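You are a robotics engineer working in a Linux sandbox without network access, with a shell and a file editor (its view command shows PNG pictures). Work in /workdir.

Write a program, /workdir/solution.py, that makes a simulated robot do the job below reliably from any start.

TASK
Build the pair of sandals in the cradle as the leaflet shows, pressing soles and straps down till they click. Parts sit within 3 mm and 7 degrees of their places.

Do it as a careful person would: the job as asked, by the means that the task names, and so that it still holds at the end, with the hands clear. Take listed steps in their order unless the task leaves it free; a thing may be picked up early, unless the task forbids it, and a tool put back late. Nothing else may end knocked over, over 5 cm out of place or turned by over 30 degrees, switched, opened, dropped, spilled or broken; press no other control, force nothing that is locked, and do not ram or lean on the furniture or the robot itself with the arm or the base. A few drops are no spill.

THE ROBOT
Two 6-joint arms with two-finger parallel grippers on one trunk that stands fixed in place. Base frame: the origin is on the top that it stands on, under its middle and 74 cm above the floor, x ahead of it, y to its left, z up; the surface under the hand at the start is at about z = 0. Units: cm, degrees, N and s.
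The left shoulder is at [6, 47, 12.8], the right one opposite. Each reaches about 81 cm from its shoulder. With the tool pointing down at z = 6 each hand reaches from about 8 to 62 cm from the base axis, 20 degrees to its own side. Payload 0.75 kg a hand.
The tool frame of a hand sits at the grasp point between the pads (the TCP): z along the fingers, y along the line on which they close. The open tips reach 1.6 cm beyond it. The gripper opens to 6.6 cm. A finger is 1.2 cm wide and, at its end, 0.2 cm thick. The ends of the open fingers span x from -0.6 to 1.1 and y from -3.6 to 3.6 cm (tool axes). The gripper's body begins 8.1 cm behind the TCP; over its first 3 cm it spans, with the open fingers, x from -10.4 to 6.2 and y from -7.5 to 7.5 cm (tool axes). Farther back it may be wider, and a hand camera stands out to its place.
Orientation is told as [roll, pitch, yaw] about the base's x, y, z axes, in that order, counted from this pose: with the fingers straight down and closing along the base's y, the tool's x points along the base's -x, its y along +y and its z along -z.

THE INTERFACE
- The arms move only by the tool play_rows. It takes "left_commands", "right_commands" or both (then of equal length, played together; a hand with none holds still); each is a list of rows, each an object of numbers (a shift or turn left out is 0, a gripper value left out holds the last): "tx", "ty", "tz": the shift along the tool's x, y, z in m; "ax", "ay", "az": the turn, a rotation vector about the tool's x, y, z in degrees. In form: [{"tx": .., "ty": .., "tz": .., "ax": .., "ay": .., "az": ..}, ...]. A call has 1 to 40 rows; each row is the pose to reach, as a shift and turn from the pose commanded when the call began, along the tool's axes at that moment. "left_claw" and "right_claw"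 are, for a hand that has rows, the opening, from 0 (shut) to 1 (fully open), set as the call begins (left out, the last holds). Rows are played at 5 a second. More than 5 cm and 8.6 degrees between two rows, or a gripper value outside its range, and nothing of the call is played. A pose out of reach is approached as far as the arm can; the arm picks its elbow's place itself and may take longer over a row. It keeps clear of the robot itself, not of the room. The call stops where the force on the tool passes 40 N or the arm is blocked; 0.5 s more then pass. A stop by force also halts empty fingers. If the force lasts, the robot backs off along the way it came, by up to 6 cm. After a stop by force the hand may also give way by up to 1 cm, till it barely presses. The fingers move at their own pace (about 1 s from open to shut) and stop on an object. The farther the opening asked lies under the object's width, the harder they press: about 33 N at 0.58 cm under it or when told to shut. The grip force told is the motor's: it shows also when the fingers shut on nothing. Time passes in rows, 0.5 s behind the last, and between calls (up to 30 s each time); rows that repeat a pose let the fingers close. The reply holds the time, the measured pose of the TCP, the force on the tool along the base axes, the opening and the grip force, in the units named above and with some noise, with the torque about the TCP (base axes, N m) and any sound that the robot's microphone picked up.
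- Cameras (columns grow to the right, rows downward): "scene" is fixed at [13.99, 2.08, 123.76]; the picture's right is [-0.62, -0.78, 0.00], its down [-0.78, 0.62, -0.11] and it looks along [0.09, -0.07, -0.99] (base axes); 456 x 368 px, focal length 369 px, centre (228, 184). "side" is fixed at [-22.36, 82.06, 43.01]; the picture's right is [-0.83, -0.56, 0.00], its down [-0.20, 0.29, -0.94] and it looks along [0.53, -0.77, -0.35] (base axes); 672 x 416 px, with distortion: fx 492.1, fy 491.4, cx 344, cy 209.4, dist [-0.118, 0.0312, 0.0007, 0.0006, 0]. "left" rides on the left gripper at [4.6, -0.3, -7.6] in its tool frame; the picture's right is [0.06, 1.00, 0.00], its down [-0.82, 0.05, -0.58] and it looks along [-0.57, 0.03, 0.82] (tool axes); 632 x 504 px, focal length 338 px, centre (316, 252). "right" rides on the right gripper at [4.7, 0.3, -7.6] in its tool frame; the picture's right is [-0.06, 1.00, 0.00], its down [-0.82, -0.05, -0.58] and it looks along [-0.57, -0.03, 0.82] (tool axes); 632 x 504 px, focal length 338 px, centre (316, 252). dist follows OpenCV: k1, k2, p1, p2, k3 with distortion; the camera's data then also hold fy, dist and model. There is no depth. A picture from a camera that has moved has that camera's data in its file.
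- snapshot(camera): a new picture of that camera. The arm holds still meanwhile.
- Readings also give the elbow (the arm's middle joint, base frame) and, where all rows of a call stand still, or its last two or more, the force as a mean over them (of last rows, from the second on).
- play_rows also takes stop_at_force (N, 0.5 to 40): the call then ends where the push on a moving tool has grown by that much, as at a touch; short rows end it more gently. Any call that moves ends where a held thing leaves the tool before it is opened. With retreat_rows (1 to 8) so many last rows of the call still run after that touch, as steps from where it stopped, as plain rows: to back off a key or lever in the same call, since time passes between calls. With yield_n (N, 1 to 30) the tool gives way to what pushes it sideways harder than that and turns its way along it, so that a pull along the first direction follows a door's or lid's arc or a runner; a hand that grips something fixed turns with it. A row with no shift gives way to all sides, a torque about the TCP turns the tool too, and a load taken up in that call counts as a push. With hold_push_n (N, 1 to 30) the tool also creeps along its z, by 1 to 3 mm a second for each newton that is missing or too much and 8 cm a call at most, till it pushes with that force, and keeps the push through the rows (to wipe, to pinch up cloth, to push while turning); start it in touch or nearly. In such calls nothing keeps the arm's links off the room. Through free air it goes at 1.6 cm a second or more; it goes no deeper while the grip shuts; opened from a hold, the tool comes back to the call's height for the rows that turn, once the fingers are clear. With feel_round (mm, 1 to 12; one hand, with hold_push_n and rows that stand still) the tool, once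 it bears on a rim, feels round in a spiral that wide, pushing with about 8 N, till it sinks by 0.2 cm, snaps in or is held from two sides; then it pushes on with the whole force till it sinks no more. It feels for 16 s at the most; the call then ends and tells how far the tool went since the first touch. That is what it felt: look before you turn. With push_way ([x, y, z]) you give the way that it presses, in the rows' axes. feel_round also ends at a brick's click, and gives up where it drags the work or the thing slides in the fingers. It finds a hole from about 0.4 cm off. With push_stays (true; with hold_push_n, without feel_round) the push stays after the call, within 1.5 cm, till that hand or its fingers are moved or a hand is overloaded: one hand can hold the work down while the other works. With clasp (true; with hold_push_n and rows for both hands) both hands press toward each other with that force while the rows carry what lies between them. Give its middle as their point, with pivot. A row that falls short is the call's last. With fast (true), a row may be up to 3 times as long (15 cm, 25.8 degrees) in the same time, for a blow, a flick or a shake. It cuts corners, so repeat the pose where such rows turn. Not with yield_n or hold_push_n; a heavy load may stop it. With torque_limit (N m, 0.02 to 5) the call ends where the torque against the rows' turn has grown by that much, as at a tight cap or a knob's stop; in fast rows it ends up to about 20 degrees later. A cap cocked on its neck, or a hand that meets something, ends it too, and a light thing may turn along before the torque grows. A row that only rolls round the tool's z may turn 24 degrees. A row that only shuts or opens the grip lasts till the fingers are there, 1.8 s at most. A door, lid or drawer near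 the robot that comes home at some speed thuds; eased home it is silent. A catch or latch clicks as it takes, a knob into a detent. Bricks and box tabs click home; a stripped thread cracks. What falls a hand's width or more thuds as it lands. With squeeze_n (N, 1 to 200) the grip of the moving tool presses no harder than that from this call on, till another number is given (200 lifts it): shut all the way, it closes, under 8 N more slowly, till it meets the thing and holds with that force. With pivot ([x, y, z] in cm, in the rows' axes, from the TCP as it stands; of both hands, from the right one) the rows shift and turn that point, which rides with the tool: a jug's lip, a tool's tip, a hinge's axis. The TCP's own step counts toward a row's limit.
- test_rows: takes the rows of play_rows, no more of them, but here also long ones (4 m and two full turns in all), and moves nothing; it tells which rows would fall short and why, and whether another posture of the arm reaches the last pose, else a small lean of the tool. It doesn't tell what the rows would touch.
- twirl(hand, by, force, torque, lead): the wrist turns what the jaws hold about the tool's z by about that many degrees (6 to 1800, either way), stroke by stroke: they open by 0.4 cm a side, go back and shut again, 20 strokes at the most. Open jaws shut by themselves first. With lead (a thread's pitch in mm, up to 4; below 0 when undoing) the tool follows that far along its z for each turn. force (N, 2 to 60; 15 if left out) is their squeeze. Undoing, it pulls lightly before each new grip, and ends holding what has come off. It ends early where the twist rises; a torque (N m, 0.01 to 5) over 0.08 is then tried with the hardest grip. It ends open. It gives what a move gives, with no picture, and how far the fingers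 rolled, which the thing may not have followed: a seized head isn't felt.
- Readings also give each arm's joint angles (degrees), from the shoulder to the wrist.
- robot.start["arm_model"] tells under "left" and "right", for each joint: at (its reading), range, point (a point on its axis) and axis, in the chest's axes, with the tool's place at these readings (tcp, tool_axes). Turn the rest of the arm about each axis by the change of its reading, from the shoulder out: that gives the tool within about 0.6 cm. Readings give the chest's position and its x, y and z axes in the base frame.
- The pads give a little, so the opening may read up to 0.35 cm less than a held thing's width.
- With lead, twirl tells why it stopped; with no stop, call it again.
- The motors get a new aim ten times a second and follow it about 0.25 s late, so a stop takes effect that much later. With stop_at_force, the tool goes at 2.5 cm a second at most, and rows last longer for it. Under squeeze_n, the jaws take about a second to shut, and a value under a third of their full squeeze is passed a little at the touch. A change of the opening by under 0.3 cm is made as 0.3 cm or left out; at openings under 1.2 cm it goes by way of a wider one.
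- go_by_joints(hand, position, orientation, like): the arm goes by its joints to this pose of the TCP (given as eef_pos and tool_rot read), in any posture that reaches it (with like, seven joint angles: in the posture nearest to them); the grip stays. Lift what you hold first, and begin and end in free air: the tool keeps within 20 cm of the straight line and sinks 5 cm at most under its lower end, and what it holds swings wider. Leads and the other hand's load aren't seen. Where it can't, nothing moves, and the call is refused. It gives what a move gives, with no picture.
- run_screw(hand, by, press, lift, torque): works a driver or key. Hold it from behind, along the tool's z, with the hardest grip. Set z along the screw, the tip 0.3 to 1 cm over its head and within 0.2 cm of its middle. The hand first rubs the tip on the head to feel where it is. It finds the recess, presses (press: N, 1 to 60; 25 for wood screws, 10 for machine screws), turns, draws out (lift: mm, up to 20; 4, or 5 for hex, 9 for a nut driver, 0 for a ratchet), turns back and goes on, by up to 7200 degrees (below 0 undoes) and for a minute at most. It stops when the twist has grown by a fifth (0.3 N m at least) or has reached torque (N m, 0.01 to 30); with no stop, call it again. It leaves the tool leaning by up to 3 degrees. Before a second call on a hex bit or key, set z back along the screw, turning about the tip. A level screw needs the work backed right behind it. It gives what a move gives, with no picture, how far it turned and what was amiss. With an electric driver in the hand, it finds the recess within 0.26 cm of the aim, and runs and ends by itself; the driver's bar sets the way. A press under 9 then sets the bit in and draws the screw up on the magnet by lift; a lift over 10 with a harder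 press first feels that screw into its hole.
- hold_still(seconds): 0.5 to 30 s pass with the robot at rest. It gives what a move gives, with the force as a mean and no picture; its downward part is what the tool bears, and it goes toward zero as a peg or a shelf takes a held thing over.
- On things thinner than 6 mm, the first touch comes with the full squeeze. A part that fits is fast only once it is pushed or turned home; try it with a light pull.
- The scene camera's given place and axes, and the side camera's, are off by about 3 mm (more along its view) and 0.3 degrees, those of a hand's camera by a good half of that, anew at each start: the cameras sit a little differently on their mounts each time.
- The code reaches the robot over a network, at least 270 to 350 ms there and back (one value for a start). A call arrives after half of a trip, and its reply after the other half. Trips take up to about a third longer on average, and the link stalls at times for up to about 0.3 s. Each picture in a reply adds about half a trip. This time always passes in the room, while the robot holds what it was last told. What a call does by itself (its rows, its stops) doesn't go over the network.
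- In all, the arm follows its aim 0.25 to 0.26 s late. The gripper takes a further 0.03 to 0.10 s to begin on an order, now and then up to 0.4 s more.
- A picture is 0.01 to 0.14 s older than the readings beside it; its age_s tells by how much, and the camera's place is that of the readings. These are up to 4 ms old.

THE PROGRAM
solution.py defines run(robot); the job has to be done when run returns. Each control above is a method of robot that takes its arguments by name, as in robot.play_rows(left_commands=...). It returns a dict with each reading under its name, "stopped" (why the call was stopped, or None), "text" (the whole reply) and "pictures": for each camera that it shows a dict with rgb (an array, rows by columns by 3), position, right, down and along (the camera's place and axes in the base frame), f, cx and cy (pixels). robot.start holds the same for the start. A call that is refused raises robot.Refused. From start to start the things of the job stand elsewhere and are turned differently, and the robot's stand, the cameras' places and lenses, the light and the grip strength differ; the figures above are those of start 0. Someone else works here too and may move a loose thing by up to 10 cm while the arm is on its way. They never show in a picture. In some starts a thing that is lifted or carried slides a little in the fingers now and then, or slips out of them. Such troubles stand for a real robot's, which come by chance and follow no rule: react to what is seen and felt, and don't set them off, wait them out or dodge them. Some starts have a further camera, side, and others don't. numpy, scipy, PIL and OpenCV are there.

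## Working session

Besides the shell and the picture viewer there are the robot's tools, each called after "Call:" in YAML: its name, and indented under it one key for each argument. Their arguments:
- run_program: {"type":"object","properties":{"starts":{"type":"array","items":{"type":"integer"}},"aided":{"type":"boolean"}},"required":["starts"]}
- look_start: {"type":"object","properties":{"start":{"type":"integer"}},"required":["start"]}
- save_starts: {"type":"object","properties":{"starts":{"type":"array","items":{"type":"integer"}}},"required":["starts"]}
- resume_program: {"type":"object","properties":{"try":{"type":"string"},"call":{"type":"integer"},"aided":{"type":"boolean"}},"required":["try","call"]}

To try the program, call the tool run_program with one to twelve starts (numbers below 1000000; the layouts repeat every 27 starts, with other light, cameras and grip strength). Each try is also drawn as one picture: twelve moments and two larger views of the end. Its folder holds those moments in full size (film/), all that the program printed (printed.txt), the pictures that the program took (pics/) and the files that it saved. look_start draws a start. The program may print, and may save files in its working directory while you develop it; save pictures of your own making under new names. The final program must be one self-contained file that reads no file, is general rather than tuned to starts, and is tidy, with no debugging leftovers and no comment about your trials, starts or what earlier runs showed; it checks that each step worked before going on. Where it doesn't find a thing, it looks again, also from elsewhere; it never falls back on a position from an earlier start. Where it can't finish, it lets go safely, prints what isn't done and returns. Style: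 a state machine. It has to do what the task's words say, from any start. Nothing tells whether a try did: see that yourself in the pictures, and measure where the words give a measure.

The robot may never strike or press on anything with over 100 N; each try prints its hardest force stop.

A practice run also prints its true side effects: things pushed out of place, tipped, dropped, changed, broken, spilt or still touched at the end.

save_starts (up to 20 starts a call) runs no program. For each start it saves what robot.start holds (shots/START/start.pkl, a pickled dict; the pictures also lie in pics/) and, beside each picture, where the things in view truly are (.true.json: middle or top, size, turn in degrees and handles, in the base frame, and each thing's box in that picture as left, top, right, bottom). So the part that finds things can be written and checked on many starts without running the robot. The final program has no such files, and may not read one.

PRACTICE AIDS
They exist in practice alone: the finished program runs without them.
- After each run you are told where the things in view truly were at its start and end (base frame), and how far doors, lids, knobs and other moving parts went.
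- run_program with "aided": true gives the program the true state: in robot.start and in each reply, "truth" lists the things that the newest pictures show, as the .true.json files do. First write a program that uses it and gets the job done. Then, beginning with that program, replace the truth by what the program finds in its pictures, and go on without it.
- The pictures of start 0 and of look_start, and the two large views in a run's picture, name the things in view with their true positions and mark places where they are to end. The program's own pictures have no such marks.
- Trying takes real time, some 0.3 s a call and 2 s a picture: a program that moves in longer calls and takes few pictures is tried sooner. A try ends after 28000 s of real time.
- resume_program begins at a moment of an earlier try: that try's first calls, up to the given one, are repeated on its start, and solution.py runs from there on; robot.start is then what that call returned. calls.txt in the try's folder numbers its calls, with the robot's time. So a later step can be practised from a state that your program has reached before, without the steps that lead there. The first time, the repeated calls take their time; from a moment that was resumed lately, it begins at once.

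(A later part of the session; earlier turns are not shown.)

```bash
cd /workdir; cat src/g_bench.py
```

```text
from f_sight import *
# ------------------------------------------------------- what is on the bench

TILTS = np.r_[spin(X, [-35, 35]), spin(Y, [-35, 35])]  # of a part that leans on something


def share(votes):
    return votes[0] / (votes.sum() + 1e-6)


def fit_share(counts):
    """The share of the edge points that fit; where few show, they count for less."""
    return counts[1] / (counts[0] + 10)


def evidence(view, paint, known):
    """For each pixel: 1 where the paint shows and no known thing accounts for it, -1 where its background shows."""
    table = np.zeros(UNSEEN + 1, "f4")
    table[[CORK, BROWN]] = -0.25 if paint in STRAP_PAINTS else -1
    table[[BENCH, WHITE]], table[GREY], table[paint] = -1, -0.5 * (paint != WHITE), 1
    scores = table[view.paints]
    for thing in known:
        if thing.shape.paint == paint:
            scores[view.silhouette(thing.shape, thing.pose, 2) & (scores > 0)] = 0
    return scores


class Witnesses:
    """The views that best show one spot, asked about a thing of one paint."""

    def __init__(self, views, spot, paint, known, count=6):
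        def worth(view):
            near = view.shows(view.project(spot + grid([-2, 0, 2], [-2, 0, 2], [0.5]))).mean()
            return near * (put(inv(view.camera), spot)[Z] > 3) / norm(view.camera[:3, 3] - spot)

        self.views = sorted((view for view in views if worth(view) > 0.006), key=worth, reverse=True)[:count]
        self.scores = [evidence(view, paint, known) for view in self.views]
        self.distances = [cv2.distanceTransform((view.paints != paint).astype(np.uint8), cv2.DIST_L2, 5) for view in self.views]

    def votes(self, shape, pose):
        """How many square centimetres of the silhouettes speak for the shape being there, and how many against."""
        votes = np.zeros(2)
        for view, scores in zip(self.views, self.scores):
            inside = cv2.erode(view.silhouette(shape, pose).astype(np.uint8), np.ones((2, 2), np.uint8))
            seen = scores[inside > 0] * (put(inv(view.camera) @ pose, shape.middle)[Z] / view.focal) ** 2
            votes += seen.clip(0).sum(), -seen.clip(None, 0).sum()
        return votes

    def contain(self, shape, pose, leaning=False):
        """Moves the shape till it lies within its paint in all the views."""
        points = shape.edges[::len(shape.edges) // 130 + 1]
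        points = points[:, 0] - 0.05 * (points[:, 2] + points[:, 3])
        backs = [inv(view.camera) for view in self.views]

        def misses(step):
            placed, errors, weights = nudged(pose, step, shape.middle), [], []
            for view, back, scores, distances in zip(self.views, backs, self.scores, self.distances):
                seen = put(back @ placed, points)
                pixels = view.pixels(seen).astype("f4")[None]
                errors.append(cv2.remap(distances, pixels, None, cv2.INTER_LINEAR)[0] * seen[:, Z] / view.focal)
                weights.append(cv2.remap(scores, pixels, None, cv2.INTER_NEAREST)[0] != 0)
            return np.concatenate(errors), 60.0 * np.concatenate(weights)

        step, lean = np.zeros(6), 15 if leaning or shape.paint in STRAP_PAINTS else 0.5
        for scale in (4, 1.5, 0.6, 0.3):
            step = settle(misses, step, np.array([2, 2, 1 if len(self.views) > 1 else 0.1, lean, lean, 25]), scale, 2)
        return nudged(pose, step, shape.middle)


def trace(views, shape, pose, others, slack, reaches):
    """Lays the edges of a shape on those in the views. Returns its pose and how many edge points show and fit."""
    backs = [inv(view.camera) for view in views]

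    def scenes(step):
        placed = nudged(pose, step, shape.middle)
        return [[(shape, back @ placed), *((other.shape, back @ other.pose) for other in others)] for back in backs]

    step, counts = align(views, scenes, slack, reaches, fitted=1)
    return nudged(pose, step, shape.middle), counts.sum(0)


def trace_lying(views, part, others, reaches):
    """Like trace, but the part is taken to lean on something only if that fits clearly better."""
    steady = trace(views, part.shape, part.settled, others, (0.4, 0.4, 0.15, 0.1, 0.1, 6), reaches)
    if fit_share(steady[1]) > 0.8:
        return steady
    leaning = trace(views, part.shape, part.pose, others, (0.4, 0.4, 0.3, 5, 5, 6), reaches)
    return leaning if fit_share(leaning[1]) > fit_share(steady[1]) + 0.1 else steady


def best_traced(views, parts, others):
    """Of the first few parts that are unlike, the one whose edges fit best, as a left or a right one."""
    rivals = []
    for part in parts:
        if len(rivals) < 3 and not any(rival.kind is part.kind and np.abs(rival.offsets_from(part.pose)).max() < 0.6 for rival in rivals):
            part.fits = part.fits or {side: trace_lying(views, replace(part, shape=shape), others, (6, 4, 3, 2, 2))
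                                      for side, shape in part.kind.shapes.items() if part.kind.handed or side > 0}
            part.take_side(max(part.fits, key=lambda side: part.fits[side][1][1]))
            rivals.append(part)
    return max((part for part in rivals if part.fit > 0.5), key=lambda part: part.fit * part.weight ** 0.5, default=None)


class Bench:
    """Where the fixtures, the loose parts and the parts that are built in are."""

    def __init__(self, fixtures):
        self.cradle, *self.racks, self.leaflet = fixtures
        self.loose, self.built = [], []
        self.fumbles = []  # the tool's poses in which it failed to take a part
        self.room = room_heights(self.cradle, self.leaflet)

    @property
    def things(self):
        return [self.cradle, *self.racks, *self.built, *self.loose]

    def goal(self, kind, side):
        return self.cradle.pose @ seat(side) @ kind.offset(side)

    def spots(self, around=None, radius=np.inf):
        """Points of the bench on which a part could lie."""
        spots = put(self.cradle.pose, level(grid(*(np.arange(low + 1, high, 3.0) for low, high in zip(BENCH_FROM, BENCH_TO))), 0))
        spots = spots[(widen(self.room, 1, 0)[cells_of(spots)] == 0) & (spots[:, X] > -4)]
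        return spots if around is None else spots[norm(spots[:, None, :2] - np.array(around)[:, :2], axis=2).min(1) < radius]

    def side_for(self, part):
        """The sandal that a loose part is best built into."""
        done = [other.side for other in self.of(part.kind, self.built)]
        twins = [other for other in self.of(part.kind, self.loose) if other is not part]
        if part.kind.handed or done:
            return -done[0] if done else part.side
        return 1 if part.middle[Y] > (twins[0] if twins else self.cradle).middle[Y] else -1

    def obstacles(self, arm, *without, floor=0):
        return Obstacles(arm, self.room, [thing for thing in self.things if thing not in without], floor)

    def over(self, thing, depth):
        """The loose parts that lie over a thing, or no more than this depth below its top."""
        top = height_map(thing.cloud, np.nan)
        return [part for part in self.loose if part is not thing and norm(part.middle - thing.middle) < 18
                and (height_map(part.cloud, np.nan, np.fmin) > top - depth).sum() > 2]

    def near(self, spot, reach, but=None):
        return [thing for thing in self.things if thing is not but
                and norm(put(thing.pose, thing.shape.cloud[::9]) - spot, axis=1).min() < reach]

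    def loose_near(self, pose):
        return [part for part in self.loose if norm(part.middle - pose[:3, 3]) < 20]

    def holds(self, points, margin=0.0):
        local = put(inv(self.cradle.pose), points)[..., :2]
        return ((local > BENCH_FROM - margin) & (local < BENCH_TO + margin)).all(-1)

    def read(self, view):
        """Labels the view's paints, leaving out what is not on the bench."""
        view.find_paints(view.arm.tint)
        rows, columns = view.paints.shape
        coarse = grid(np.arange(0.5, rows, 2), np.arange(0.5, columns, 2))[:, ::-1]
        beyond = ~self.holds(view.spot(coarse, 0), -0.4).reshape((rows + 1) // 2, -1).repeat(2, 0).repeat(2, 1)
        view.paints[beyond[:rows, :columns] | view.blocked | view.silhouette(LEAFLET, self.leaflet.pose, 4)] = UNSEEN

    def blobs(self, views, paint, least):
        """The patches of a paint, the largest first, each with its view, its pixels and its area."""
        found = []
        for view in views:
            mask = cv2.morphologyEx((view.paints == paint).astype(np.uint8), cv2.MORPH_OPEN, np.ones((2, 2), np.uint8))
            for thing in self.things:
                if thing.shape.paint == paint:
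                    mask[view.silhouette(thing.shape, thing.pose, 4)] = 0
            count, labels, stats, centres = cv2.connectedComponentsWithStats(mask)
            for k in np.flatnonzero(stats[1:, cv2.CC_STAT_AREA] > 60) + 1:
                depth = put(inv(view.camera), view.spot(centres[k], 0.8))[Z]
                area = stats[k, cv2.CC_STAT_AREA] * (depth / view.focal) ** 2
                if area > least and norm(view.spot(centres[k], 0.8) - view.camera[:3, 3]) < 58:
                    found.append((area / depth, view, np.argwhere(labels == k)[:, ::-1]))
        return [item[1:] for item in sorted(found, key=lambda item: -item[0])]

    def guesses(self, view, pixels, kinds, tilts):
        """The kinds and poses that could make a patch, the most likely first."""
        under = [put(thing.pose, thing.shape.corners)[:, Z].max() for thing in (self.cradle, *self.built)
                 if thing.shape.paint in (GREY, WHITE, CORK, BROWN)
                 and view.silhouette(thing.shape, thing.pose)[tuple(pixels.T[::-1])].mean() > 0.3]
        spot = view.spot(pixels.mean(0), max(under, default=0) + 0.8) - [0, 0, 0.8]
        scores, found = evidence(view, kinds[0].paint, self.things), []
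        for kind in kinds:
            shape, (cell, pace) = kind.shapes[1], (0.3, 6) if kind.handed else (0.16, 12)
            for rest in resting(shape, *[tilt @ turn for turn in kind.rests for tilt in tilts]):
                matches = view.search(scores, shape, spin(Z, np.arange(0, 360, pace)) @ rest, spot,
                                      0.5 * np.ptp(shape.corners, axis=0).max(), cell)
                other = next(match for match in matches if apart(match[2], matches[0][2])[1] > 80)
                found += [(match[0], kind, match[2]) for match in (matches[0], other)]
        found.sort(key=lambda item: -item[0])
        return [(kind, pose) for strength, kind, pose in found[:8] if strength > 0.55 * found[0][0]]

    def identify(self, views, view, pixels, kinds):
        """The part that makes a patch, if any does."""
        spot = view.spot(pixels.mean(0), 0.8)
        witnesses, found = Witnesses(views, spot, kinds[0].paint, self.things), []
        for tilts in (SAME, TILTS[:2] if kinds[0].handed else TILTS) if witnesses.views else ():
            for kind, pose in self.guesses(view, pixels, kinds, tilts):
                pose = witnesses.contain(kind.shapes[1], pose, tilts is not SAME)
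                votes = witnesses.votes(kind.shapes[1], pose)
                if view.silhouette(kind.shapes[1], pose, 3)[tuple(pixels.T[::-1])].mean() > 0.3:
                    found.append((share(votes), Thing(kind.shapes[1], pose, kind, weight=votes @ [1, -2])))
            found.sort(key=lambda item: -item[1].weight)
            if not found or found[0][0] < 0.4:
                return None
            if found[0][0] > 0.88 or tilts is not SAME:
                likely = [part for agreement, part in found if agreement > 0.75 and part.weight > 0.7 * found[0][1].weight]
                if part := best_traced(witnesses.views, likely, self.near(spot, 14)):
                    return part
        return None

    @property
    def due(self):
        """The kind whose turn it is."""
        return next((kind for kind in KINDS if len(self.of(kind, self.built)) < 2), None)

    def seated_parts(self, views):
        """The parts, not known so far, that show in the places that are to be filled next."""
        found = []
        for side in (1, -1):
            part = Thing(self.due.shapes[side], raised(self.goal(self.due, side), 0.1), self.due, side, weight=np.inf)
            if not any(norm(other.middle - part.middle) < 2 for other in self.of(self.due, self.things)):
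                if self.confirm(part, Witnesses(views, part.middle, self.due.paint, [], 3).views, 0) and self.in_place(part, side, 0.2):
                    found.append(part)
        return found

    def take_stock(self, views):
        """Brings the list of loose parts up to date with what these views show."""
        for view in views:
            self.read(view)
        unseen = []
        for part in list(self.loose):
            votes = Witnesses(views, part.middle, part.kind.paint, []).votes(part.shape, part.pose)
            if votes.sum() < 2:
                unseen.append(part)
            elif share(votes) < 0.6:
                self.loose.remove(part)
        seated = self.seated_parts(views)
        self.loose += seated
        for paint in dict.fromkeys(kind.paint for kind in KINDS):
            kinds = [kind for kind in KINDS if kind.paint == paint and len(self.of(kind, self.built)) < 2]
            new, patience = [part for part in seated if part.kind in kinds], 6
            for view, pixels in self.blobs(views, paint, 14 if kinds[0].handed else 1.2) if kinds else []:
                known = any(view.silhouette(part.shape, part.pose, 4)[tuple(pixels.T[::-1])].mean() > 0.6 for part in new)
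                if patience and not known:
                    part = self.identify(views, view, pixels, kinds)
                    patience -= not part
                    if part:
                        new.append(part)
                        self.loose.append(part)
            for kind in kinds:
                self.weed(kind, self.of(kind, new), self.of(kind, unseen))

    def weed(self, kind, new, unseen):
        """Keeps no more than a pair of a kind, and of soles a left and a right one."""
        while len(self.of(kind, self.things)) > 2:
            moved = [part for part in unseen if min(norm(part.middle - other.middle) for other in new) < 14]
            extra = moved[0] if moved else min(self.of(kind, self.loose), key=lambda part: part.weight)
            self.loose.remove(extra)
            new, unseen = [part for part in new if part is not extra], [part for part in unseen if part is not extra]
        pair = self.of(kind, self.things)
        new = [part for part in new if part.fits]
        if kind.handed and new and len(pair) == 2 and pair[0].side == pair[1].side:
            unsure = min(new, key=lambda part: abs(part.fits[1][1][1] - part.fits[-1][1][1]))
            unsure.take_side(-unsure.side)

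    @staticmethod
    def of(kind, things):
        return [thing for thing in things if thing.kind is kind]

    def confirm(self, part, views, lenience, reaches=(12, 8, 5, 3, 2)):
        """Brings a loose part's pose up to date from close views. Tells if it is still about where it was."""
        others = self.near(part.middle, 14, part)
        witnesses = Witnesses(views, part.middle, part.kind.paint, others)
        for attempt in range(2 if witnesses.views else 0):
            start = replace(part, pose=witnesses.contain(part.shape, part.pose)) if attempt else part
            pose, counts = trace_lying(views, start, others, reaches)
            fitted, painted = fit_share(counts) + lenience, share(witnesses.votes(part.shape, pose)) + lenience
            if fitted > 0.5 and painted > 0.8 or fitted > 0.66 and painted > 0.5:
                part.pose = pose
                return True
        return False

    def register(self, view, side, hiding):
        """Fits the cradle and the sandals, which have some play in it, to a view.

        Returns the motion from where the sandal of this side should be to where this arm finds it.
        """
        back, pivot = inv(view.camera), view.camera[:3, 3] + 14 * view.camera[:3, Z]
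        own = [part for part in self.built if part.side == side]
        things = [*own, *(part for part in self.built if part.side != side), self.cradle,
                  *(rack for rack in self.racks if norm(rack.middle - pivot) < 30)]

        def motion(numbers, which, play):
            sandal = self.cradle.pose @ seat(which)
            return nudged(np.eye(4), numbers[:6], pivot) @ sandal @ flat(*play) @ inv(sandal)

        def scenes(numbers):
            motions = {which: motion(numbers, which, play) for which, play in ((side, numbers[6:9]), (-side, numbers[9:]), (0, (0, 0, 0)))}
            return [[*((thing.shape, back @ motions[thing.side] @ thing.pose) for thing in things),
                     *((thing.shape, back @ thing.pose) for thing in hiding)]]

        slack = [0.15, 0.15, 0.1, 0.25, 0.25, 0.25] + [0.08, 0.08, 0.5] * 2
        numbers, _ = align([view], scenes, slack, (9, 5, 3), fitted=len(things))
        if own:
            scene = scenes(numbers)[0]
            outlines = [view.outline(shape, pose, scene) for shape, pose in scene[:len(own)]]
            points = np.concatenate([put(part.pose, outline[0]) for part, outline in zip(own, outlines)])
            plays = grid(np.linspace(-0.3, 0.3, 15), np.linspace(-0.3, 0.3, 15), np.linspace(-1.5, 1.5, 11))
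            scores = view.on_edges(view.slopes(0.8), put(back @ motion(numbers, side, plays.T), points),
                                   np.concatenate([outline[2] for outline in outlines]))
            numbers[6:9] = plays[np.argmax(scores - 10 * norm(plays / slack[6:9], axis=1))]
        numbers, counts = align([view], scenes, slack, (3, 2, 2), numbers, len(things))
        if fit_share(counts[0]) < 0.45:
            raise Trouble("the cradle doesn't look as it should")
        return motion(numbers, side, numbers[6:9])

    def in_place(self, part, side, slack=0.0):
        """Whether a part is where it belongs, or only waits to be pressed home."""
        sideways = 0.55 if len(part.kind.turns) > 2 else 0.3
        return (np.abs(part.offsets_from(self.goal(part.kind, side))) - slack < [sideways, sideways, 0.42]).all()


def fit_held(view, part, hold, width, others=()):
    """The pose in the tool's axes of the part between the fingers; None if it isn't there."""
    back, shape = inv(view.arm.lens), part.shape
    tool = view.camera @ back
    squash = min((view.arm.reading("opening") + 0.15) / width, 1) if part.kind.soft else 1
    view.find_paints(view.arm.tint)
    scores = evidence(view, part.kind.paint, [])

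    def moved(start, numbers):
        return nudged(start, numbers[:6], put(inv(start), PAD))

    def squashed(pose, more=0):
        return pose @ np.diag([1, squash + more, 1, 1])

    def cover(pose):
        return scores[view.silhouette(shape, tool @ squashed(pose)) & ~view.blocked]

    def slid():
        steps = grid(np.linspace(-1.6, 1.6, 5), [0], [-0.5, 0.3, 1.1], [0], np.arange(-48, 49, 8), [0])
        poses = [moved(hold, step * part.kind.distinct) for step in steps]
        return sorted(poses, key=lambda pose: -cover(pose).sum())[:3]

    def fit(start, reaches=(16, 10, 6, 3, 2)):
        def scenes(numbers):
            return [[(shape, back @ squashed(moved(start, numbers), numbers[6])),
                     *((other.shape, inv(view.camera) @ other.pose) for other in others)]]

        slack = [*np.multiply([0.4, 0.08, 0.3, 2, 8, 2], part.kind.distinct), 0.05 if part.kind.soft else 1e-4]
        numbers, counts = align([view], scenes, slack, reaches, fitted=1)
        pose = moved(start, numbers)
        covered = cover(pose)
        return fit_share(counts[0]) - 0.2 * ((covered > 0).sum() <= 0.25 * len(covered)), covered.sum(), pose

    found = [fit(hold, (4, 3, 2)), fit(hold)]
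    if max(quality for quality, _, _ in found) < 0.65:
        found += map(fit, slid())
    most = max(100, *(covered for _, covered, _ in found))
    quality, _, pose = max(found, key=lambda item: item[0] + 0.6 * item[1] / most)
    return pose if quality > 0.45 else None
```

```bash
cd /workdir; cat src/h_plan.py src/f_sight.py
```

```text
from g_bench import *
# ------------------------------------------------------------------ planning

OUT_OF_REACH = 20


@dataclass
class Move:
    """One arm takes one part to a pose: into the sandal of a side, or aside to be built in there later."""
    cost: float
    arm: Hand
    part: Thing
    grasp: Grasp
    target: np.ndarray
    side: int
    builds: bool
    clear_of: tuple = ()  # the parts that it makes way for


def cheapest(moves):
    return min((move for move in moves if move and move.cost < np.inf), key=lambda move: move.cost, default=None)


def letting_go(grasps):
    return replace(grasps.closed, opening=grasps.release)


class Descents:
    """The grasps with which a hand can move straight down to a part that lies in one attitude, and up from it.

    Level pads are best. Snagging is the cost of a grasp whose fingers may meet the part on that way.
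    """

    def __init__(self, part, pose, grasps, snagging=np.inf, most=9999):
        tools = pose @ part.kind.turns[:, None] @ grasps.pose
        lean = np.abs(tools[..., Z, Y])
        turn, k = np.nonzero((lean < 0.8) & (tools[..., Z, Z] < -0.3))
        points = put(tools[turn, k], fingers(FINGER_SKIN, grasps.opening[k]))
        snags = (points[..., Z] < height_map(put(pose, part.shape.cloud), empty=-9)[cells_of(points)]).any(-1)
        costs = 4 * lean[turn, k] + grasps.cost[k] + np.where(snags, snagging, 0)
        best = costs.argsort()[:min(np.isfinite(costs).sum(), most * len(part.kind.turns))]
        self.size, self.turn, self.k, self.costs = lean.shape, turn[best], k[best], costs[best]
        self.tools, self.openings = part.kind.turns[self.turn] @ grasps.pose[self.k], grasps.opening[self.k]

    def efforts(self, obstacles, poses):
        """How hard it is to hold the part in these poses: by pose, by the part's turn and by grasp."""
        efforts = np.full((len(poses), *self.size), np.inf)
        efforts[:, self.turn, self.k] = obstacles.effort(poses[:, None] @ self.tools, self.openings) + self.costs
        return efforts


class Planner:
    """Finds moves for one part that is meant for the sandal of a side, leaving some other parts out of account."""

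    def __init__(self, bench, arms, part, side, without=()):
        self.bench, self.part, self.kind, self.side = bench, part, part.kind, side
        self.held = part not in bench.loose
        self.leeway, self.snagging = (0.25, 6) if self.held else (0, np.inf)
        self.obstacles = {arm: bench.obstacles(arm, part, *without) for arm in arms}
        self.grasps = self.kind.grasps(part.side)

    def takes(self):
        """For each arm, the grasps with which it can take the part where it lies, the best first."""
        pose, takes = self.part.grounded, {}
        descents = Descents(self.part, pose, self.grasps)
        for arm, obstacles in self.obstacles.items():
            efforts = descents.efforts(obstacles, pose[None])[0]
            for fumble in self.bench.fumbles:
                offsets = put(pose @ self.kind.turns[:, None] @ self.grasps.pose, FINGERTIP) - put(fumble, FINGERTIP)
                efforts += 2 * (norm(offsets, axis=-1).max(-1) < 0.9)
            grasps = replace(self.grasps, pose=self.kind.turns[efforts.argmin(0)] @ self.grasps.pose, cost=efforts.min(0))
            if np.isfinite(grasps.cost).any():
                takes[arm] = grasps[grasps.cost.argsort()[:np.isfinite(grasps.cost).sum()]]
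        return takes

    def seatings(self, arm, grasps):
        """By turn and grasp: how hard it is to build the part in."""
        goal = raised(self.bench.goal(self.kind, self.side), self.leeway)
        descents = Descents(self.part, goal, replace(letting_go(grasps), cost=np.where(grasps.final, 0, np.inf)), self.snagging)
        return 1.5 * descents.efforts(self.obstacles[arm], goal[None])[0] + grasps.cost

    def build_in(self, takes):
        moves = []
        for arm, grasps in takes.items():
            costs = self.seatings(arm, grasps)
            turn, k = np.unravel_index(costs.argmin(), costs.shape)
            target = self.bench.goal(self.kind, self.side) @ self.kind.turns[turn]
            moves.append(Move(costs.min(), arm, self.part, grasps[k], target, self.side, True))
        return cheapest(moves)

    def free_spots(self, taken):
        """Places on the bench with room for the part, the handiest first, and their costs."""
        room = cv2.distanceTransform((~taken).astype(np.uint8), cv2.DIST_L2, 5) * CELL
        spots = level(grid(np.arange(4, 70, 3.0), np.arange(-66, 67, 3.0)), 0)
        spots = spots[self.bench.holds(spots, -8) & (room[cells_of(spots)] > 3)]
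        costs = (0.03 * norm(spots - self.part.middle, axis=1) + 0.03 * norm(spots - self.bench.cradle.middle, axis=1)
                 - 0.2 * room[cells_of(spots)].clip(0, 8))
        return zip(spots[costs.argsort()], np.sort(costs) - costs.min(initial=np.inf))

    def layings(self):
        """The ways to put the part down: what each costs, its pose then, and the pose that it will be built in from."""
        shape, halfway = self.part.shape, self.kind.halfway or {}
        rests = resting(shape, *self.kind.rests[:1 if halfway else 2])
        ways = [(3 * rank, rest, rest) for rank, rest in enumerate(rests)]
        ways += [(extra, *resting(shape, turn), rests[0]) for extra, turn in halfway.items()]
        if self.held:
            hanging, = resting(shape, shift(*-self.part.pose[:3, 3]) @ self.part.pose)
            ways += [(12 + 15 * drop, raised(hanging, drop), replace(self.part, pose=hanging).settled) for drop in (0, 1)]
        return ways

    def lay_aside(self, takes, clear_of=()):
        """A move to a free place from which the part can best be built in."""
        best, shape = None, self.part.shape
        taken = np.all([obstacles.maps[-1] > 0 for obstacles in self.obstacles.values()], 0)
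        for thing in clear_of:
            taken |= widen(height_map(thing.cloud), 4, 0) > 0
        spots, cloud = list(self.free_spots(taken)), shape.cloud[::len(shape.cloud) // 200 + 1]
        finals = self.grasps[self.grasps.final & (self.grasps.cost < 1.2)]
        seatings = {arm: self.seatings(arm, finals).min(0) for arm in self.obstacles}
        for extra, rest, taken_from in self.layings() if takes else ():
            agains = {arm: Descents(self.part, taken_from, replace(finals, cost=costs)[np.isfinite(costs)]) for arm, costs in seatings.items()}
            leaves = {arm: Descents(self.part, rest, letting_go(grasps), self.snagging, 60) for arm, grasps in takes.items()}
            for tried, (spot, detour) in enumerate(spots[:30] + spots[30::4]):
                if best and (best.cost < extra + detour + 3 or tried > 30 and best.cost < 10):
                    break
                places = shift(*spot) @ spin(Z, np.arange(0, 360, 20))
                places = places[~taken[cells_of(put(places @ rest, cloud))].any(-1)]
                onward = np.min([again.efforts(self.obstacles[arm], places @ taken_from).min((1, 2), initial=OUT_OF_REACH)
                                 for arm, again in agains.items()], 0)
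                poses, onward = places[onward.argsort()[:8]] @ rest, np.sort(onward)[:8]
                for arm, leave in leaves.items() if len(poses) else ():
                    costs = leave.efforts(self.obstacles[arm], raised(poses, self.leeway)) + onward[:, None, None] + detour + extra
                    i, turn, k = np.unravel_index(costs.argmin(), costs.shape)
                    target = poses[i] @ self.kind.turns[turn]
                    best = cheapest([best, Move(costs.min(), arm, self.part, takes[arm][k], target, self.side, False, clear_of)])
        return best

    def best(self, takes):
        """Builds the part in, or first lays it aside where that is much easier."""
        direct = self.build_in(takes)
        if direct and direct.cost < 5.5:
            return direct
        aside = self.lay_aside(takes)
        return cheapest([direct, aside and replace(aside, cost=aside.cost + 1.5 + 3 * self.part.moves)])


def next_move(bench, arms, part, builds=True, waiting=()):
    """The next move toward building a part in, or only toward getting it out of the way of those that are waiting."""
    side, waiting = bench.side_for(part), (*waiting, part)
    goal = Thing(part.shape, bench.goal(part.kind, side))
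    above = bench.over(part, 0.35) + (bench.over(goal, 50) if builds else [])
    if len(waiting) > 4:
        return None
    for other in above:
        if other not in waiting:
            return next_move(bench, arms, other, False, waiting)

    def plan(*without):
        planner = Planner(bench, arms, part, side, without)
        return planner.best(planner.takes()) if builds else planner.lay_aside(planner.takes(), clear_of=waiting[:-1])

    move = plan()
    if move and (move.cost < OUT_OF_REACH or not builds):
        return move
    neighbours = [other for other in bench.loose if other not in waiting
                  and (other in bench.near(part.middle, 11) or builds and other in bench.near(goal.middle, 11))]
    eased = plan(*neighbours) if neighbours else None
    if eased and (not move or eased.cost < OUT_OF_REACH):
        gains = [(cheapest([plan(other)]) or replace(eased, cost=99)).cost + 0.1 * norm(other.middle - part.middle) for other in neighbours]
        for k in np.argsort(gains):
            if clearing := next_move(bench, arms, neighbours[k], False, waiting):
                return clearing
    return move


def plan_press(bench, arms, part, point, likely):
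    """The arm and the tool's pose for pressing on a point of a part with the shut fingertips."""
    yaw, slant, heading = grid([-90, 90, -60, 60, -120, 120], [0, 12, 24], np.arange(0, 360, 45)).T
    tools = point @ spin(Z, heading) @ spin(Y, slant) @ spin(Z, yaw - heading) @ DOWN @ shift(*-TIP)
    costs = [bench.obstacles(arm, part).effort(raised(tools, 0.6), 0) + slant / 12 + np.abs(np.abs(yaw) - 90) / 60 + (arm is not likely)
             for arm in arms]
    if np.isinf(costs).all():
        raise Trouble("no hand can press there")
    i, k = np.unravel_index(np.argmin(costs), np.shape(costs))
    return arms[i], tools[k]
from e_room import *
# ------------------------------------------------------------------ the bench


def find_fixtures(view):
    """The cradle, the two racks and the leaflet in the overview."""
    view.find_paints(bench_tint([view]))
    yaws = spin(Z, np.arange(-30, 31, 1.5))

    def find(shape, paints, against, spot, reach, least):
        scores = (np.isin(view.paints, paints) - np.where(view.paints == BENCH, 1, against * ~np.isin(view.paints, paints)))
        _, fit, pose = view.search(scores.astype("f4"), shape, yaws, np.array(spot, float), reach, 0.4)[0]
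        if fit < least:
            raise Trouble("the cradle, a rack or the leaflet doesn't show")
        return Thing(shape, pose)

    cradle = find(CRADLE, [GREY, WHITE], 0, [32, 0, 0], 22, 0.5)
    racks = [find(RACKS[side], [CORK], 0, put(cradle.pose, [15, 28 * side, 0]), 10, 0.2) for side in (1, -1)]
    leaflet = find(LEAFLET, [WHITE], 0.3, put(cradle.pose, [28, 0, 0]), 18, 0.3)
    return [cradle, *racks, find(LEAFLET, [WHITE], 0.3, leaflet.pose[:3, 3], 3, 0.3)]


def aimed(lens, target, distance, heading, slant, roll):
    """Tool poses whose camera looks at the target; slant counts from straight down."""
    camera = shift(*target) @ spin(Z, heading) @ spin(Y, -slant) @ spin(Z, roll + 90) @ DOWN @ shift(z=-distance)
    return camera @ inv(lens)


def spread(postures, count):
    """So many of the postures, as unlike one another as can be."""
    scaled = postures / [10, 20, 30, 30, 25, 50]
    chosen = [norm(scaled - np.median(scaled, 0), axis=1).argmin()]
    while len(chosen) < count:
        chosen.append(norm(scaled[:, None] - scaled[chosen], axis=2).min(1).argmax())
    return postures[chosen]


def tour(start, postures):
    left = list(postures)
    while left:
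        start = left.pop(np.argmin([np.abs((posture - start) * [2, 1, 1, 0.6, 0.6, 0.5]).max() for posture in left]))
        yield start


class Hand(Arm):
    """An arm with its camera."""

    def __init__(self, link, hand):
        super().__init__(link, hand)
        self.told = self.lens = self.tint = self.sample = None

    def mount(self, picture):
        """Finds out how the camera sits, from a picture of the open fingers. Tells how well they fit."""
        self.sample = View(picture)
        self.told = inv(self.nominal(self.posture)) @ self.sample.camera
        self.lens, fit = fit_lens(self.sample, self.told, self.reading("opening"))
        self.mask(self.sample)
        return fit

    def mask(self, view):
        for piece in FINGER:
            for finger in np.split(put(inv(self.lens), fingers(piece, self.reading("opening"))), 2):
                if finger[:, Z].min() > 0.5:
                    view.block(finger)

    def look(self):
        view = View(self.link.call("snapshot", camera=self.hand)["pictures"][self.hand])
        view.arm, view.posture = self, self.invert(view.camera @ inv(self.told))
        if np.isnan(view.posture).any():
            view.posture = self.posture
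        view.camera = self.tool(view.posture) @ self.lens
        self.mask(view)
        return view

    def close_views(self, thing, count, obstacles):
        """Postures, as unlike as can be, from which the camera looks at a thing."""
        ways = grid([22, 32], np.arange(-180, 180, 30), [0, 18, 36], np.arange(-90, 91, 45))
        postures = self.solve(aimed(self.lens, thing.pose[:3, 3], *ways.T))
        postures = postures[(postures[:, 4] > 35) & (np.abs(postures[:, [3, 5]]) < [80, 140]).all(1)]
        postures = postures[obstacles.crowding(postures, 6.6) == 0]
        return spread(postures, count) if len(postures) else []

    def wide_views(self, spots, obstacles, leaflet, height):
        """Postures from which the camera sees each spot twice, as far as it can."""
        out, heading, slant, roll = grid(np.arange(14, 55, 8), np.arange(-110, 111, 12), [0, 20], [-40, 0, 40]).T
        postures = self.solve(shift(*self.shoulder[:2], height) @ spin(Z, heading) @ shift(out) @ spin(Y, slant) @ spin(Z, roll) @ DOWN)
        postures = postures[obstacles.crowding(postures, 6.6) == 0]
        cameras, back = self.tool(postures) @ self.lens, inv(leaflet.pose)
        ahead = put(inv(cameras), spots)
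        pixels = self.sample.pixels(ahead)
        seen = self.sample.shows(pixels) & (np.abs(pixels - self.sample.centre) < [270, 215]).all(-1) & (norm(ahead, axis=-1) < 48)
        for camera, shown in zip(cameras, seen):
            shown[shown] = ~LEAFLET.hides(put(back, camera[:3, 3]), put(back, spots[shown]))
        chosen, times = [], np.zeros(len(spots), int)
        while True:
            gains = seen @ np.array([1, 0.4, 0])[times.clip(0, 2)]
            for k in chosen:
                gains[norm(cameras[:, :3, 3] - cameras[k, :3, 3], axis=1) < 7] = 0
            if gains.max(initial=0) < 3:
                return postures[chosen]
            chosen.append(gains.argmax())
            times += seen[chosen[-1]]


def landmarks(view, scene):
    """Which shape of the scene shows most, some points of it, their pixels and how far these can be trusted."""
    turn = inv(view.swivel(scene))

    def moved(step):
        return [[(shape, inv(to_pose(step)) @ turn @ pose) for shape, pose in scene]]

    step, counts = align([view], moved, [2, 2, 2, 4, 4, 4], (14, 10, 7, 4, 2))
    outlines = [view.outline(shape, pose, []) for shape, pose in moved(step)[0]]
    k = np.argmax([len(outline[0]) for outline in outlines])
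    return k, outlines[k][0][::20], outlines[k][1][::20], 0.1 * (counts[0, 1] / (counts[0, 0] + 1)) ** 4


def calibrate(arms, close, wide, fixtures):
    """Fits the errors of the arms and the places of the fixtures to close and wide views. Tells if that worked."""
    starts = [thing.pose for thing in fixtures]
    slack = np.r_[np.tile([2] * 6 + [0.04, 0.07] + [0.15] * 3 + [0.3] * 3, 2), np.tile([1, 1, 1.5], len(fixtures))]

    def scenes(numbers, views=close):
        poses = [start @ flat(*step) for start, step in zip(starts, numbers[28:].reshape(-1, 3))]
        errors = dict(zip(arms, numbers[:28].reshape(2, 14)))
        backs = [inv(view.arm.tool(view.posture, errors[view.arm]) @ view.arm.lens) for view in views]
        return [[(thing.shape, back @ pose) for thing, pose in zip(fixtures, poses)] for back in backs]

    def misses(numbers):
        errors = [view.pixels(put(scene[k][1], points)) - pixels
                  for view, scene, (k, points, pixels, _) in zip(close, scenes(numbers), marks)]
        return np.concatenate(errors).ravel(), np.repeat([mark[3] for mark in marks], [error.size for error in errors])

    guess = np.zeros(len(slack))
    for _ in range(3):
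        marks = [landmarks(view, scene) for view, scene in zip(close, scenes(guess))]
        for scale in (60, 20, 6):
            guess = settle(misses, guess, slack, scale, 2)
        guess, counts = align(close, scenes, slack, (6, 3), guess)
        if np.percentile(counts[:, 1] / (counts[:, 0] + 1), 15) > 0.6:
            break
    else:
        return False
    guess, _ = align(close + wide, lambda numbers: scenes(numbers, close + wide), slack, (5, 2), guess)
    for arm, errors in zip(arms, guess[:28].reshape(2, 14)):
        arm.errors = errors
    for thing, step in zip(fixtures, guess[28:].reshape(-1, 3)):
        thing.pose = thing.pose @ flat(*step)
    for view in close + wide:
        view.camera = view.arm.tool(view.posture) @ view.arm.lens
    return True
```

```bash
cd /workdir; cat src/e_kinds.py src/e_room.py
```

```text
from c_vision import *
# ------------------------------------------------------------------ the parts


@dataclass
class Pinch:
    """Where the pads can meet a part: the middle between them, with y along the line on which they close."""
    frame: np.ndarray
    width: float
    slants: range  # of the tool about that line, from the frame's -z
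    cost: float = 0
    final: bool = False  # whether the part can be built in from this hold
    tips: float = None  # the height of the fingertips above the part's foot, where that is to be kept
    skews: tuple = (0,)  # of the tool against that line; the part turns by as much when the pads close
    backhand: float = 0  # what it costs more with the hand rolled half round


@dataclass
class Grasp:
    """A pose of the tool in a part's axes, with the opening that it comes with. The fields may be arrays of many."""
    pose: np.ndarray
    width: float
    opening: float
    cost: float
    final: bool
    skew: float

    def __getitem__(self, which):
        return Grasp(*(np.asarray(values)[which] for values in vars(self).values()))

    @property
    def release(self):
        return np.minimum(self.opening, self.width + 1.2)

    @property
    def closed(self):
        """The grasp once the part has settled between the pads."""
        return replace(self, pose=self.pose @ shift(*PAD) @ spin(X, -self.skew) @ shift(*-PAD), skew=0 * self.skew)


def grasps_for(shape, pinches):
    hulls, rows = [ConvexHull(piece).equations for piece in FINGER], []
    for pinch in pinches:
        for slant, roll, skew in itertools.product(pinch.slants, (0, 180), pinch.skews):
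            pose = pinch.frame @ spin(Y, -slant) @ DOWN @ spin(Z, roll) @ spin(X, skew) @ shift(*-PAD)
            if pinch.tips:
                pose = raised(pose, pinch.tips - put(pose, FINGERTIP)[:, Z].min())
            points = put(inv(pose), shape.cloud[::len(shape.cloud) // 700 + 1])
            points[:, Y] = np.abs(points[:, Y])
            inside = [((points - [0, pinch.width / 2 + 0.25 + abs(skew) / 50, 0]) @ hull[:, :3].T + hull[:, 3]).max(1) < 0 for hull in hulls]
            if not np.any(inside) and points[:, Z].min() > -5.2:
                cost = pinch.cost + abs(skew) / 10 + pinch.backhand * roll / 180
                rows += [(pose, pinch.width, min(pinch.width + room, 6.6), cost + more, pinch.final, skew)
                         for room, more in ((1.8, 0), (0.8, 1.2))]
    return Grasp(*map(np.array, zip(*rows)))


@dataclass(eq=False)
class Kind:
    name: str
    shapes: dict  # by side: 1 is left, -1 right
    pinches: list  # on the left one
    rests: list  # the turns in which it can lie
    turns: np.ndarray  # the turns that leave it the same
    place: tuple  # where it belongs on the left sandal
    entry: float  # how far above its place it first touches
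    stages: list  # the heights above its place at which to feel whether it has caught on an edge
    rub: float  # the radius to rub it round till it finds its way in
    squeeze: float
    presses: list  # the points on which to press it home
    soft: bool = False
    halfway: dict = None  # by cost: further turns to put it down in, on its way to the first of its rests
    distinct: tuple = (1,) * 6  # how well its outline tells each of the six numbers of its pose

    @property
    def paint(self):
        return self.shapes[1].paint

    @property
    def handed(self):
        return self.shapes[1] is not self.shapes[-1]

    @property
    def clicks(self):
        return self.paint not in (WHITE, BLUE)

    @cache
    def grasps(self, side):
        mirror = np.diag([1, side if self.handed else 1, 1, 1])
        return grasps_for(self.shapes[side], [replace(pinch, frame=mirror @ pinch.frame @ mirror) for pinch in self.pinches])

    def offset(self, side):
        """Where it belongs in the axes of its sandal."""
        return shift(*np.multiply(self.place, [1, side, 1]))


SAME = np.eye(4)[None]
ALL_ROUND = range(-180, 180, 15)
SOLE_TOP = OUTSOLE + MIDSOLE


def sole(name, make, waists, tips, place, entry, squeeze, top, soft=True):
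    pinches = [Pinch(shift(x, y), width, slants, 0.8 * (k > 0) + cost + 10 * more, True, tips + more)
               for k, (x, y, width) in enumerate(waists) for more in (0, 0.2)
               for slants, cost in (([0], 0), ([-14, 14], 0.15), ([-28, 28], 0.6))]
    return Kind(name, {side: make(side) for side in (1, -1)}, pinches, [np.eye(4)], SAME, place, entry, [0], 0.3, squeeze,
                [(x, 0.1, top) for x in (0.7, 3.7, -2.4)], soft)


def cushion():
    pinches = [Pinch(np.eye(4), 2.33, [slant], slant / 50, True, 0.95) for slant in (0, 15, 30, 48)]
    pinches.append(Pinch(shift(z=CUSHION / 2) @ spin(X, 90), CUSHION, [0], 2))
    turns = spin(Z, np.arange(0, 360, 24))
    return Kind("heel cushion", dict.fromkeys((1, -1), make_cushion()), pinches, [np.eye(4), spin(Y, 90)],
                np.r_[turns, turns @ shift(z=CUSHION) @ DOWN], (*POCKET, SOLE_TOP - 0.9), 0.9, [0.55, 0.1], 0.4, 15,
                [(0, 0, CUSHION)], distinct=(1, 1, 0.25, 0.2, 0.2, 1))


def strap(name, shape, pinches, rests, turns, presses, halfway=None):
    place = (*SLOTS[name][:2], SOLE_TOP - 0.96)
    return Kind(name, dict.fromkeys((1, -1), shape), pinches, rests, turns, place, 0.96 + FOOTBED,
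                [1.25, 0.55, 0.05], 0.25, 20, presses, halfway=halfway)


def arched(name, paint, height):
    line, normals = arch(name, 9)
    width = 2 * line[:, 0].max() + 0.26
    pinches = [Pinch(shift(x, 0, height), width, slants, cost + more, True, backhand=1.1) for x, cost in ((-0.1, 0), (-0.36, 0.6))
               for slants, more in (([0, 12, 24, 42, 48, 54], 0), ([35, 61], 0.3), ([68], 1))]
    pinches += [Pinch(shift(x, 0, z), width, range(75, 151, 15), 0.5 - x) for x in (-0.1, -0.36) for z in (1.2, 2.2)]
    pinches += [Pinch(shift(-0.2, *point) @ spin(X, np.degrees(np.arctan2(normal[1], normal[0]))), 0.28, range(45, 136, 15), 1)
                for point, normal in zip(line[::2], normals[::2])]
    pinches.append(Pinch(shift(z=line[4, 1] - 0.2) @ spin(Z, 90), 1.55, range(-45, 46, 15), 1.5))
    return strap(name, make_arch(name, paint), pinches, [spin(Y, 90), np.eye(4)], spin(Z, [0, 180]),
                 [(0, 0, line[4, 1] + 0.14)])


def heel_strap():
    pinches = [Pinch(shift(z=4.2), 4.31, [slant], abs(slant + 8) / 40, True) for slant in range(-32, 25, 8)]
    pinches += [Pinch(shift(z=z), 4.31, ALL_ROUND, 0.5) for z in (1.2, 4.4)]
    for y, z in grid([-2.024, 2.024], [1.5, 4.5]):
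        pinches += [Pinch(shift(0, y, z), 0.27, ALL_ROUND, 1.5, skews=(0, -12, 12, -24, 24) if z > 4 else (0,)),
                    Pinch(shift(0, y, z) @ spin(Z, 90), 1.34, ALL_ROUND, 1.5)]
    pinches.append(Pinch(shift(LOOP[-1][X], 0, 4.5) @ spin(Z, 90), 0.26, ALL_ROUND, 1.5))
    rests = [spin(Y, -44.5), spin(X, 180), spin(X, 90), spin(X, -90), spin(Y, 90)]
    halfway = {3: spin(Y, -5), 4: spin(Y, -78), 12: spin(Y, -180),
               19: spin(Z, 180) @ spin(Y, 90), 20: spin(Z, 90) @ spin(X, 90), 21: spin(Z, -90) @ spin(X, -90)}
    return strap("heel strap", make_heel_strap(), pinches, rests, SAME, [(0, y, 5.15) for y in (-2.024, 2.024)], halfway)


WAISTS = [(-2.37, 0.19, 4.98), (-4.1, 0.13, 5.0), (-0.9, 0.24, 5.16)]
NOTCHES = [(-2.37, 0.19, 4.88), (-0.68, 0.215, 3.61), (-3.95, 0.14, 3.55)]
# In the order of the leaflet.
KINDS = [sole("outsole", make_outsole, WAISTS, 0.18, (0, 0, 0), 0.5, 12, OUTSOLE),
         sole("cork midsole", make_midsole, WAISTS, 0.35, (0, 0, OUTSOLE), 0.75, 25, MIDSOLE, soft=False),
         cushion(),
         sole("footbed", make_footbed, NOTCHES, 0.15, (0, 0, SOLE_TOP), 0.7, 13, FOOTBED),
         arched("toe strap", YELLOW, 2.65), arched("middle strap", ORANGE, 2.9), arched("ankle strap", RED, 3.35), heel_strap()]


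@dataclass(eq=False)
class Thing:
    shape: Shape
    pose: np.ndarray
    kind: Kind = None
    side: int = 0
    fits: dict = None  # by side: the pose, and how many edge points show and fit
    weight: float = 0  # how much speaks for it
    moves: int = 0  # how often it was laid aside

    @property
    def cloud(self):
        return put(self.pose, self.shape.cloud)

    @property
    def middle(self):
        return put(self.pose, self.shape.middle)

    @property
    def grounded(self):
        """Its pose with the foot on the bench, where it was seen about there."""
        lowest = put(self.pose, self.shape.corners)[:, Z].min()
        return raised(self.pose, -lowest) if lowest < 0.4 else self.pose

    @property
    def settled(self):
        """Its pose, turned into the nearest attitude in which it can lie on a level top."""
        ups = (np.array(self.kind.rests)[:, None] @ self.kind.turns)[..., Z, :3].reshape(-1, 3) @ self.pose[:3, :3].T
        up = ups[ups[:, Z].argmax()]
        turn = unit(np.cross(up, [0, 0, 1])) * np.degrees(np.arccos(min(up[Z], 1)))
        return replace(self, pose=nudged(self.pose, np.r_[0, 0, 0, turn], self.shape.middle)).grounded

    @property
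    def fit(self):
        shown, fitting = self.fits[self.side][1]
        return fitting / (shown + 1)

    def offsets_from(self, pose):
        """How far its corners are from where they would lie in a pose, or in one that comes to the same."""
        offsets = put(self.pose, self.shape.corners) - put(pose @ self.kind.turns, self.shape.corners)
        return offsets[norm(offsets, axis=2).max(1).argmin()]

    def take_side(self, side):
        self.side, self.shape, self.pose = side, self.kind.shapes[side], self.fits[side][0]
from e_kinds import *
from d_arm import *
# ----------------------------------------------------------------- obstacles

CELL = 0.25
MAP_X, MAP_Y = np.arange(-45, 95, CELL), np.arange(-90, 90, CELL)
MARGINS = ((0, -0.3), (0.25, 0.1), (0.9, 0.7), (1.8, 1.6))  # sideways and upward
BRUSHING = 7
PARK = np.array([0, -35, 110, 0, 105, 0.0])
POISE, HOVER = 1.7, 3.9
NOTHING = np.zeros((0, 3))
UPPER_ARM, FOREARM = grid([-3.5], [-4, 4], [22, 33.5]), grid([-4, 5, 14, 23, 32], [-4, 4], [-3.5, 3.5])
# Changes of shoulder and elbow that lift the hand or draw it in, for the way round an obstacle.
DETOURS = np.array([(0, lift, bend, 0, 0, 0) for lift, bend in
                    ((0, 0), (-4, 0), (-8, 2), (-12, 14), (-15, 2), (4, -14), (-26, 30), (-26, 10), (12, -30), (-42, 44), (-42, 15))])
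# Where none of those will do: the same, scattered over all the joints.
SWERVES = np.random.default_rng(0).normal(DETOURS, [30, 6, 10, 12, 10, 25], (9, *DETOURS.shape)).reshape(-1, 6)


def room_heights(cradle, leaflet):
    """The heights of the walls, the leaflet, the next table and the robot's stand, cell by cell."""
    cells = level(grid(MAP_X, MAP_Y), 0)
    x, y = cells[:, X], cells[:, Y]
    on_bench, on_leaflet = put(inv(cradle.pose), cells), put(inv(leaflet.pose), cells)
    to_arm = np.hypot(x - 6, np.abs(y) - 47)
    heights = np.max([100 * ((on_bench[:, X] > BENCH_TO[X]) | (on_bench[:, Y] < BENCH_FROM[Y])),
                      3 * (on_bench[:, Y] > BENCH_TO[Y] + 2), 30 * (on_bench[:, Y] > BENCH_TO[Y] + 12),
                      np.interp(on_leaflet[:, X], *EASEL.T) * (np.abs(on_leaflet[:, Y]) < 21),
                      16 * (np.hypot(x, y) < 5.5), 100 * ((x < 3.5) & (np.abs(y) < 3.5)),
                      5 * (to_arm < 11), 17 * (to_arm < 8), 12 * ((x < 6) & (np.abs(np.abs(y) - 47) < 8))], 0)
    return heights.reshape(len(MAP_X), len(MAP_Y)).astype("f4")


def strain(postures):
    """0 in the middle of the joints' ranges, about 1 near their ends."""
    beyond = np.maximum([-120, -60, 45, -70, 40, -150] - postures, postures - [120, 45, 145, 70, 108, 150])
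    return ((beyond.clip(0) / [30, 20, 22, 40, 13, 18]) ** 2).sum(-1)


def stand_off(tool, distance=5):
    return raised(tool, POISE) @ shift(z=-distance)


def cells_of(points):
    rows = np.rint((points[..., X] - MAP_X[0]) / CELL).astype(int).clip(0, len(MAP_X) - 1)
    return rows, np.rint((points[..., Y] - MAP_Y[0]) / CELL).astype(int).clip(0, len(MAP_Y) - 1)


def height_map(points, empty=0, extreme=np.fmax):
    heights = np.full((len(MAP_X), len(MAP_Y)), empty, "f4")
    extreme.at(heights, cells_of(points), points[:, Z].astype("f4"))
    return heights


def widen(heights, sideways, upward):
    size = 2 * round(sideways / CELL) + 1
    wide = cv2.dilate(heights, cv2.getStructuringElement(cv2.MORPH_ELLIPSE if size < 20 else cv2.MORPH_RECT, (size, size)))
    return wide + upward * (wide > 0)


class Obstacles:
    """What one arm has to keep clear of while the other is parked."""

    def __init__(self, arm, room, things, floor=0.0, doubt=0.0):
        heights = np.maximum(room, height_map(np.concatenate([NOTHING, *(thing.cloud for thing in things)]), empty=floor))
        heights[np.ix_(MAP_X < 35, np.abs(MAP_Y + 47 * arm.side) < 10)] = 100
        self.arm, self.maps = arm, [widen(widen(heights, doubt, doubt), *margin) for margin in MARGINS]

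    def touches(self, points):
        cells = cells_of(points)
        return [(points[..., Z] < heights[cells]).any(-1) for heights in self.maps]

    def crowding(self, postures, opening, cargo=NOTHING):
        """For each posture: 0 where the arm has room, more where it is tight, infinite where it would hit or can't go."""
        cost = np.full(len(postures), np.inf)
        k = np.flatnonzero(((postures > LOWEST) & (postures < HIGHEST)).all(-1))
        links, tools = self.arm.links(postures[k]), self.arm.tool(postures[k])
        tips = put(tools, fingers(FINGER_SKIN, np.broadcast_to(opening, len(postures))[k]))
        tips = np.concatenate([tips, put(tools, cargo)], 1)
        bulk = np.concatenate([put(tools, BODY_SKIN), put(links[:, 1], UPPER_ARM), put(links[:, 2], FOREARM)], 1)
        (hit, brushed, near, close), (_, _, bumped, grazed) = self.touches(tips), self.touches(bulk)
        hit |= bumped | (bulk[..., Z] < 1).any(-1)
        for link, axis, radius in ((1, Z, 6), (2, X, 3.5)):
            local = put(inv(links[:, link]) @ tools, BODY_SKIN[BODY_SKIN[:, Z] > -14])
            local[..., axis] -= local[..., axis].clip(0, 30)
            hit |= ((local ** 2).sum(-1) < radius ** 2).any(-1)
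        cost[k] = np.where(hit, np.inf, BRUSHING * brushed + near + 0.3 * close + grazed)
        return cost

    def effort(self, tools, opening):
        """How hard it is to come down to these tool poses, if need be without a look from farther back."""
        shape, tools = tools.shape[:-2], tools.reshape(-1, 4, 4)
        postures = self.arm.solve(np.array([tools, raised(tools, HOVER), stand_off(tools)]))
        cost = np.where(((postures > LOWEST) & (postures < HIGHEST))[:2].all((0, 2)), strain(postures[:2]).max(0), np.inf)
        opening = np.broadcast_to(opening, shape).ravel()
        for posture, most in ((postures[0], np.inf), (postures[2], 0.7)):
            k = np.flatnonzero(np.isfinite(cost))
            cost[k] += np.minimum(self.crowding(posture[k], opening[k]), most)
        return cost.reshape(shape)

    def vantage(self, tool, opening):
        """The posture for a look at what lies between the fingers in this pose."""
        postures = self.arm.solve(np.array([stand_off(tool), stand_off(tool, 2.5), raised(tool, HOVER)]))
        return postures[np.argmin(self.crowding(postures, opening) + strain(np.nan_to_num(postures)) / 2 + [0, 1, 2])]

    def toll(self, stops, opening, cargo):
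        """How tight the way through these postures is. Its very ends may be too tight."""
        path = np.concatenate([np.linspace(a, b, int(np.abs((b - a) * [1, 1, 0.8, 0.4, 0.4, 0.25]).max() / 1.2) + 2)[1:]
                               for a, b in zip(stops, stops[1:])])
        costs = self.crowding(path, opening, cargo)
        at_start, at_goal = ((np.cumsum(some < BRUSHING) == 0) & (np.arange(len(path)) < 4) for some in (costs, costs[::-1]))
        return np.where(at_start | at_goal[::-1], 3, np.where(costs < BRUSHING, costs, np.inf)).sum()

    def route(self, start, goal, opening, cargo=NOTHING):
        """Postures that lead from start to goal, as low and as directly as there is room for."""
        best, chosen = np.inf, None
        for changes in (DETOURS, np.r_[DETOURS, SWERVES]):
            firsts, lasts = ([stop for stop in np.clip(end + changes, LOWEST + 1, HIGHEST - 1)
                              if changes is DETOURS or self.toll([end, stop], opening, cargo) < np.inf] for end in (start, goal))
            pairs = sorted(np.ndindex(len(firsts), len(lasts)), key=lambda pair: sum(pair) + max(pair))
            for rank, (i, j) in enumerate(pairs[:600]):
                if best <= 0.05 * rank:
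                    break
                cost = self.toll([start, firsts[i], lasts[j], goal], opening, cargo) + 0.05 * rank
                if cost < best:
                    best, chosen = cost, np.array([firsts[i], lasts[j], goal])
            if best < 40:
                break
        if chosen is None:
            raise Trouble(f"the {self.arm.hand} arm finds no free way")
        return chosen
```

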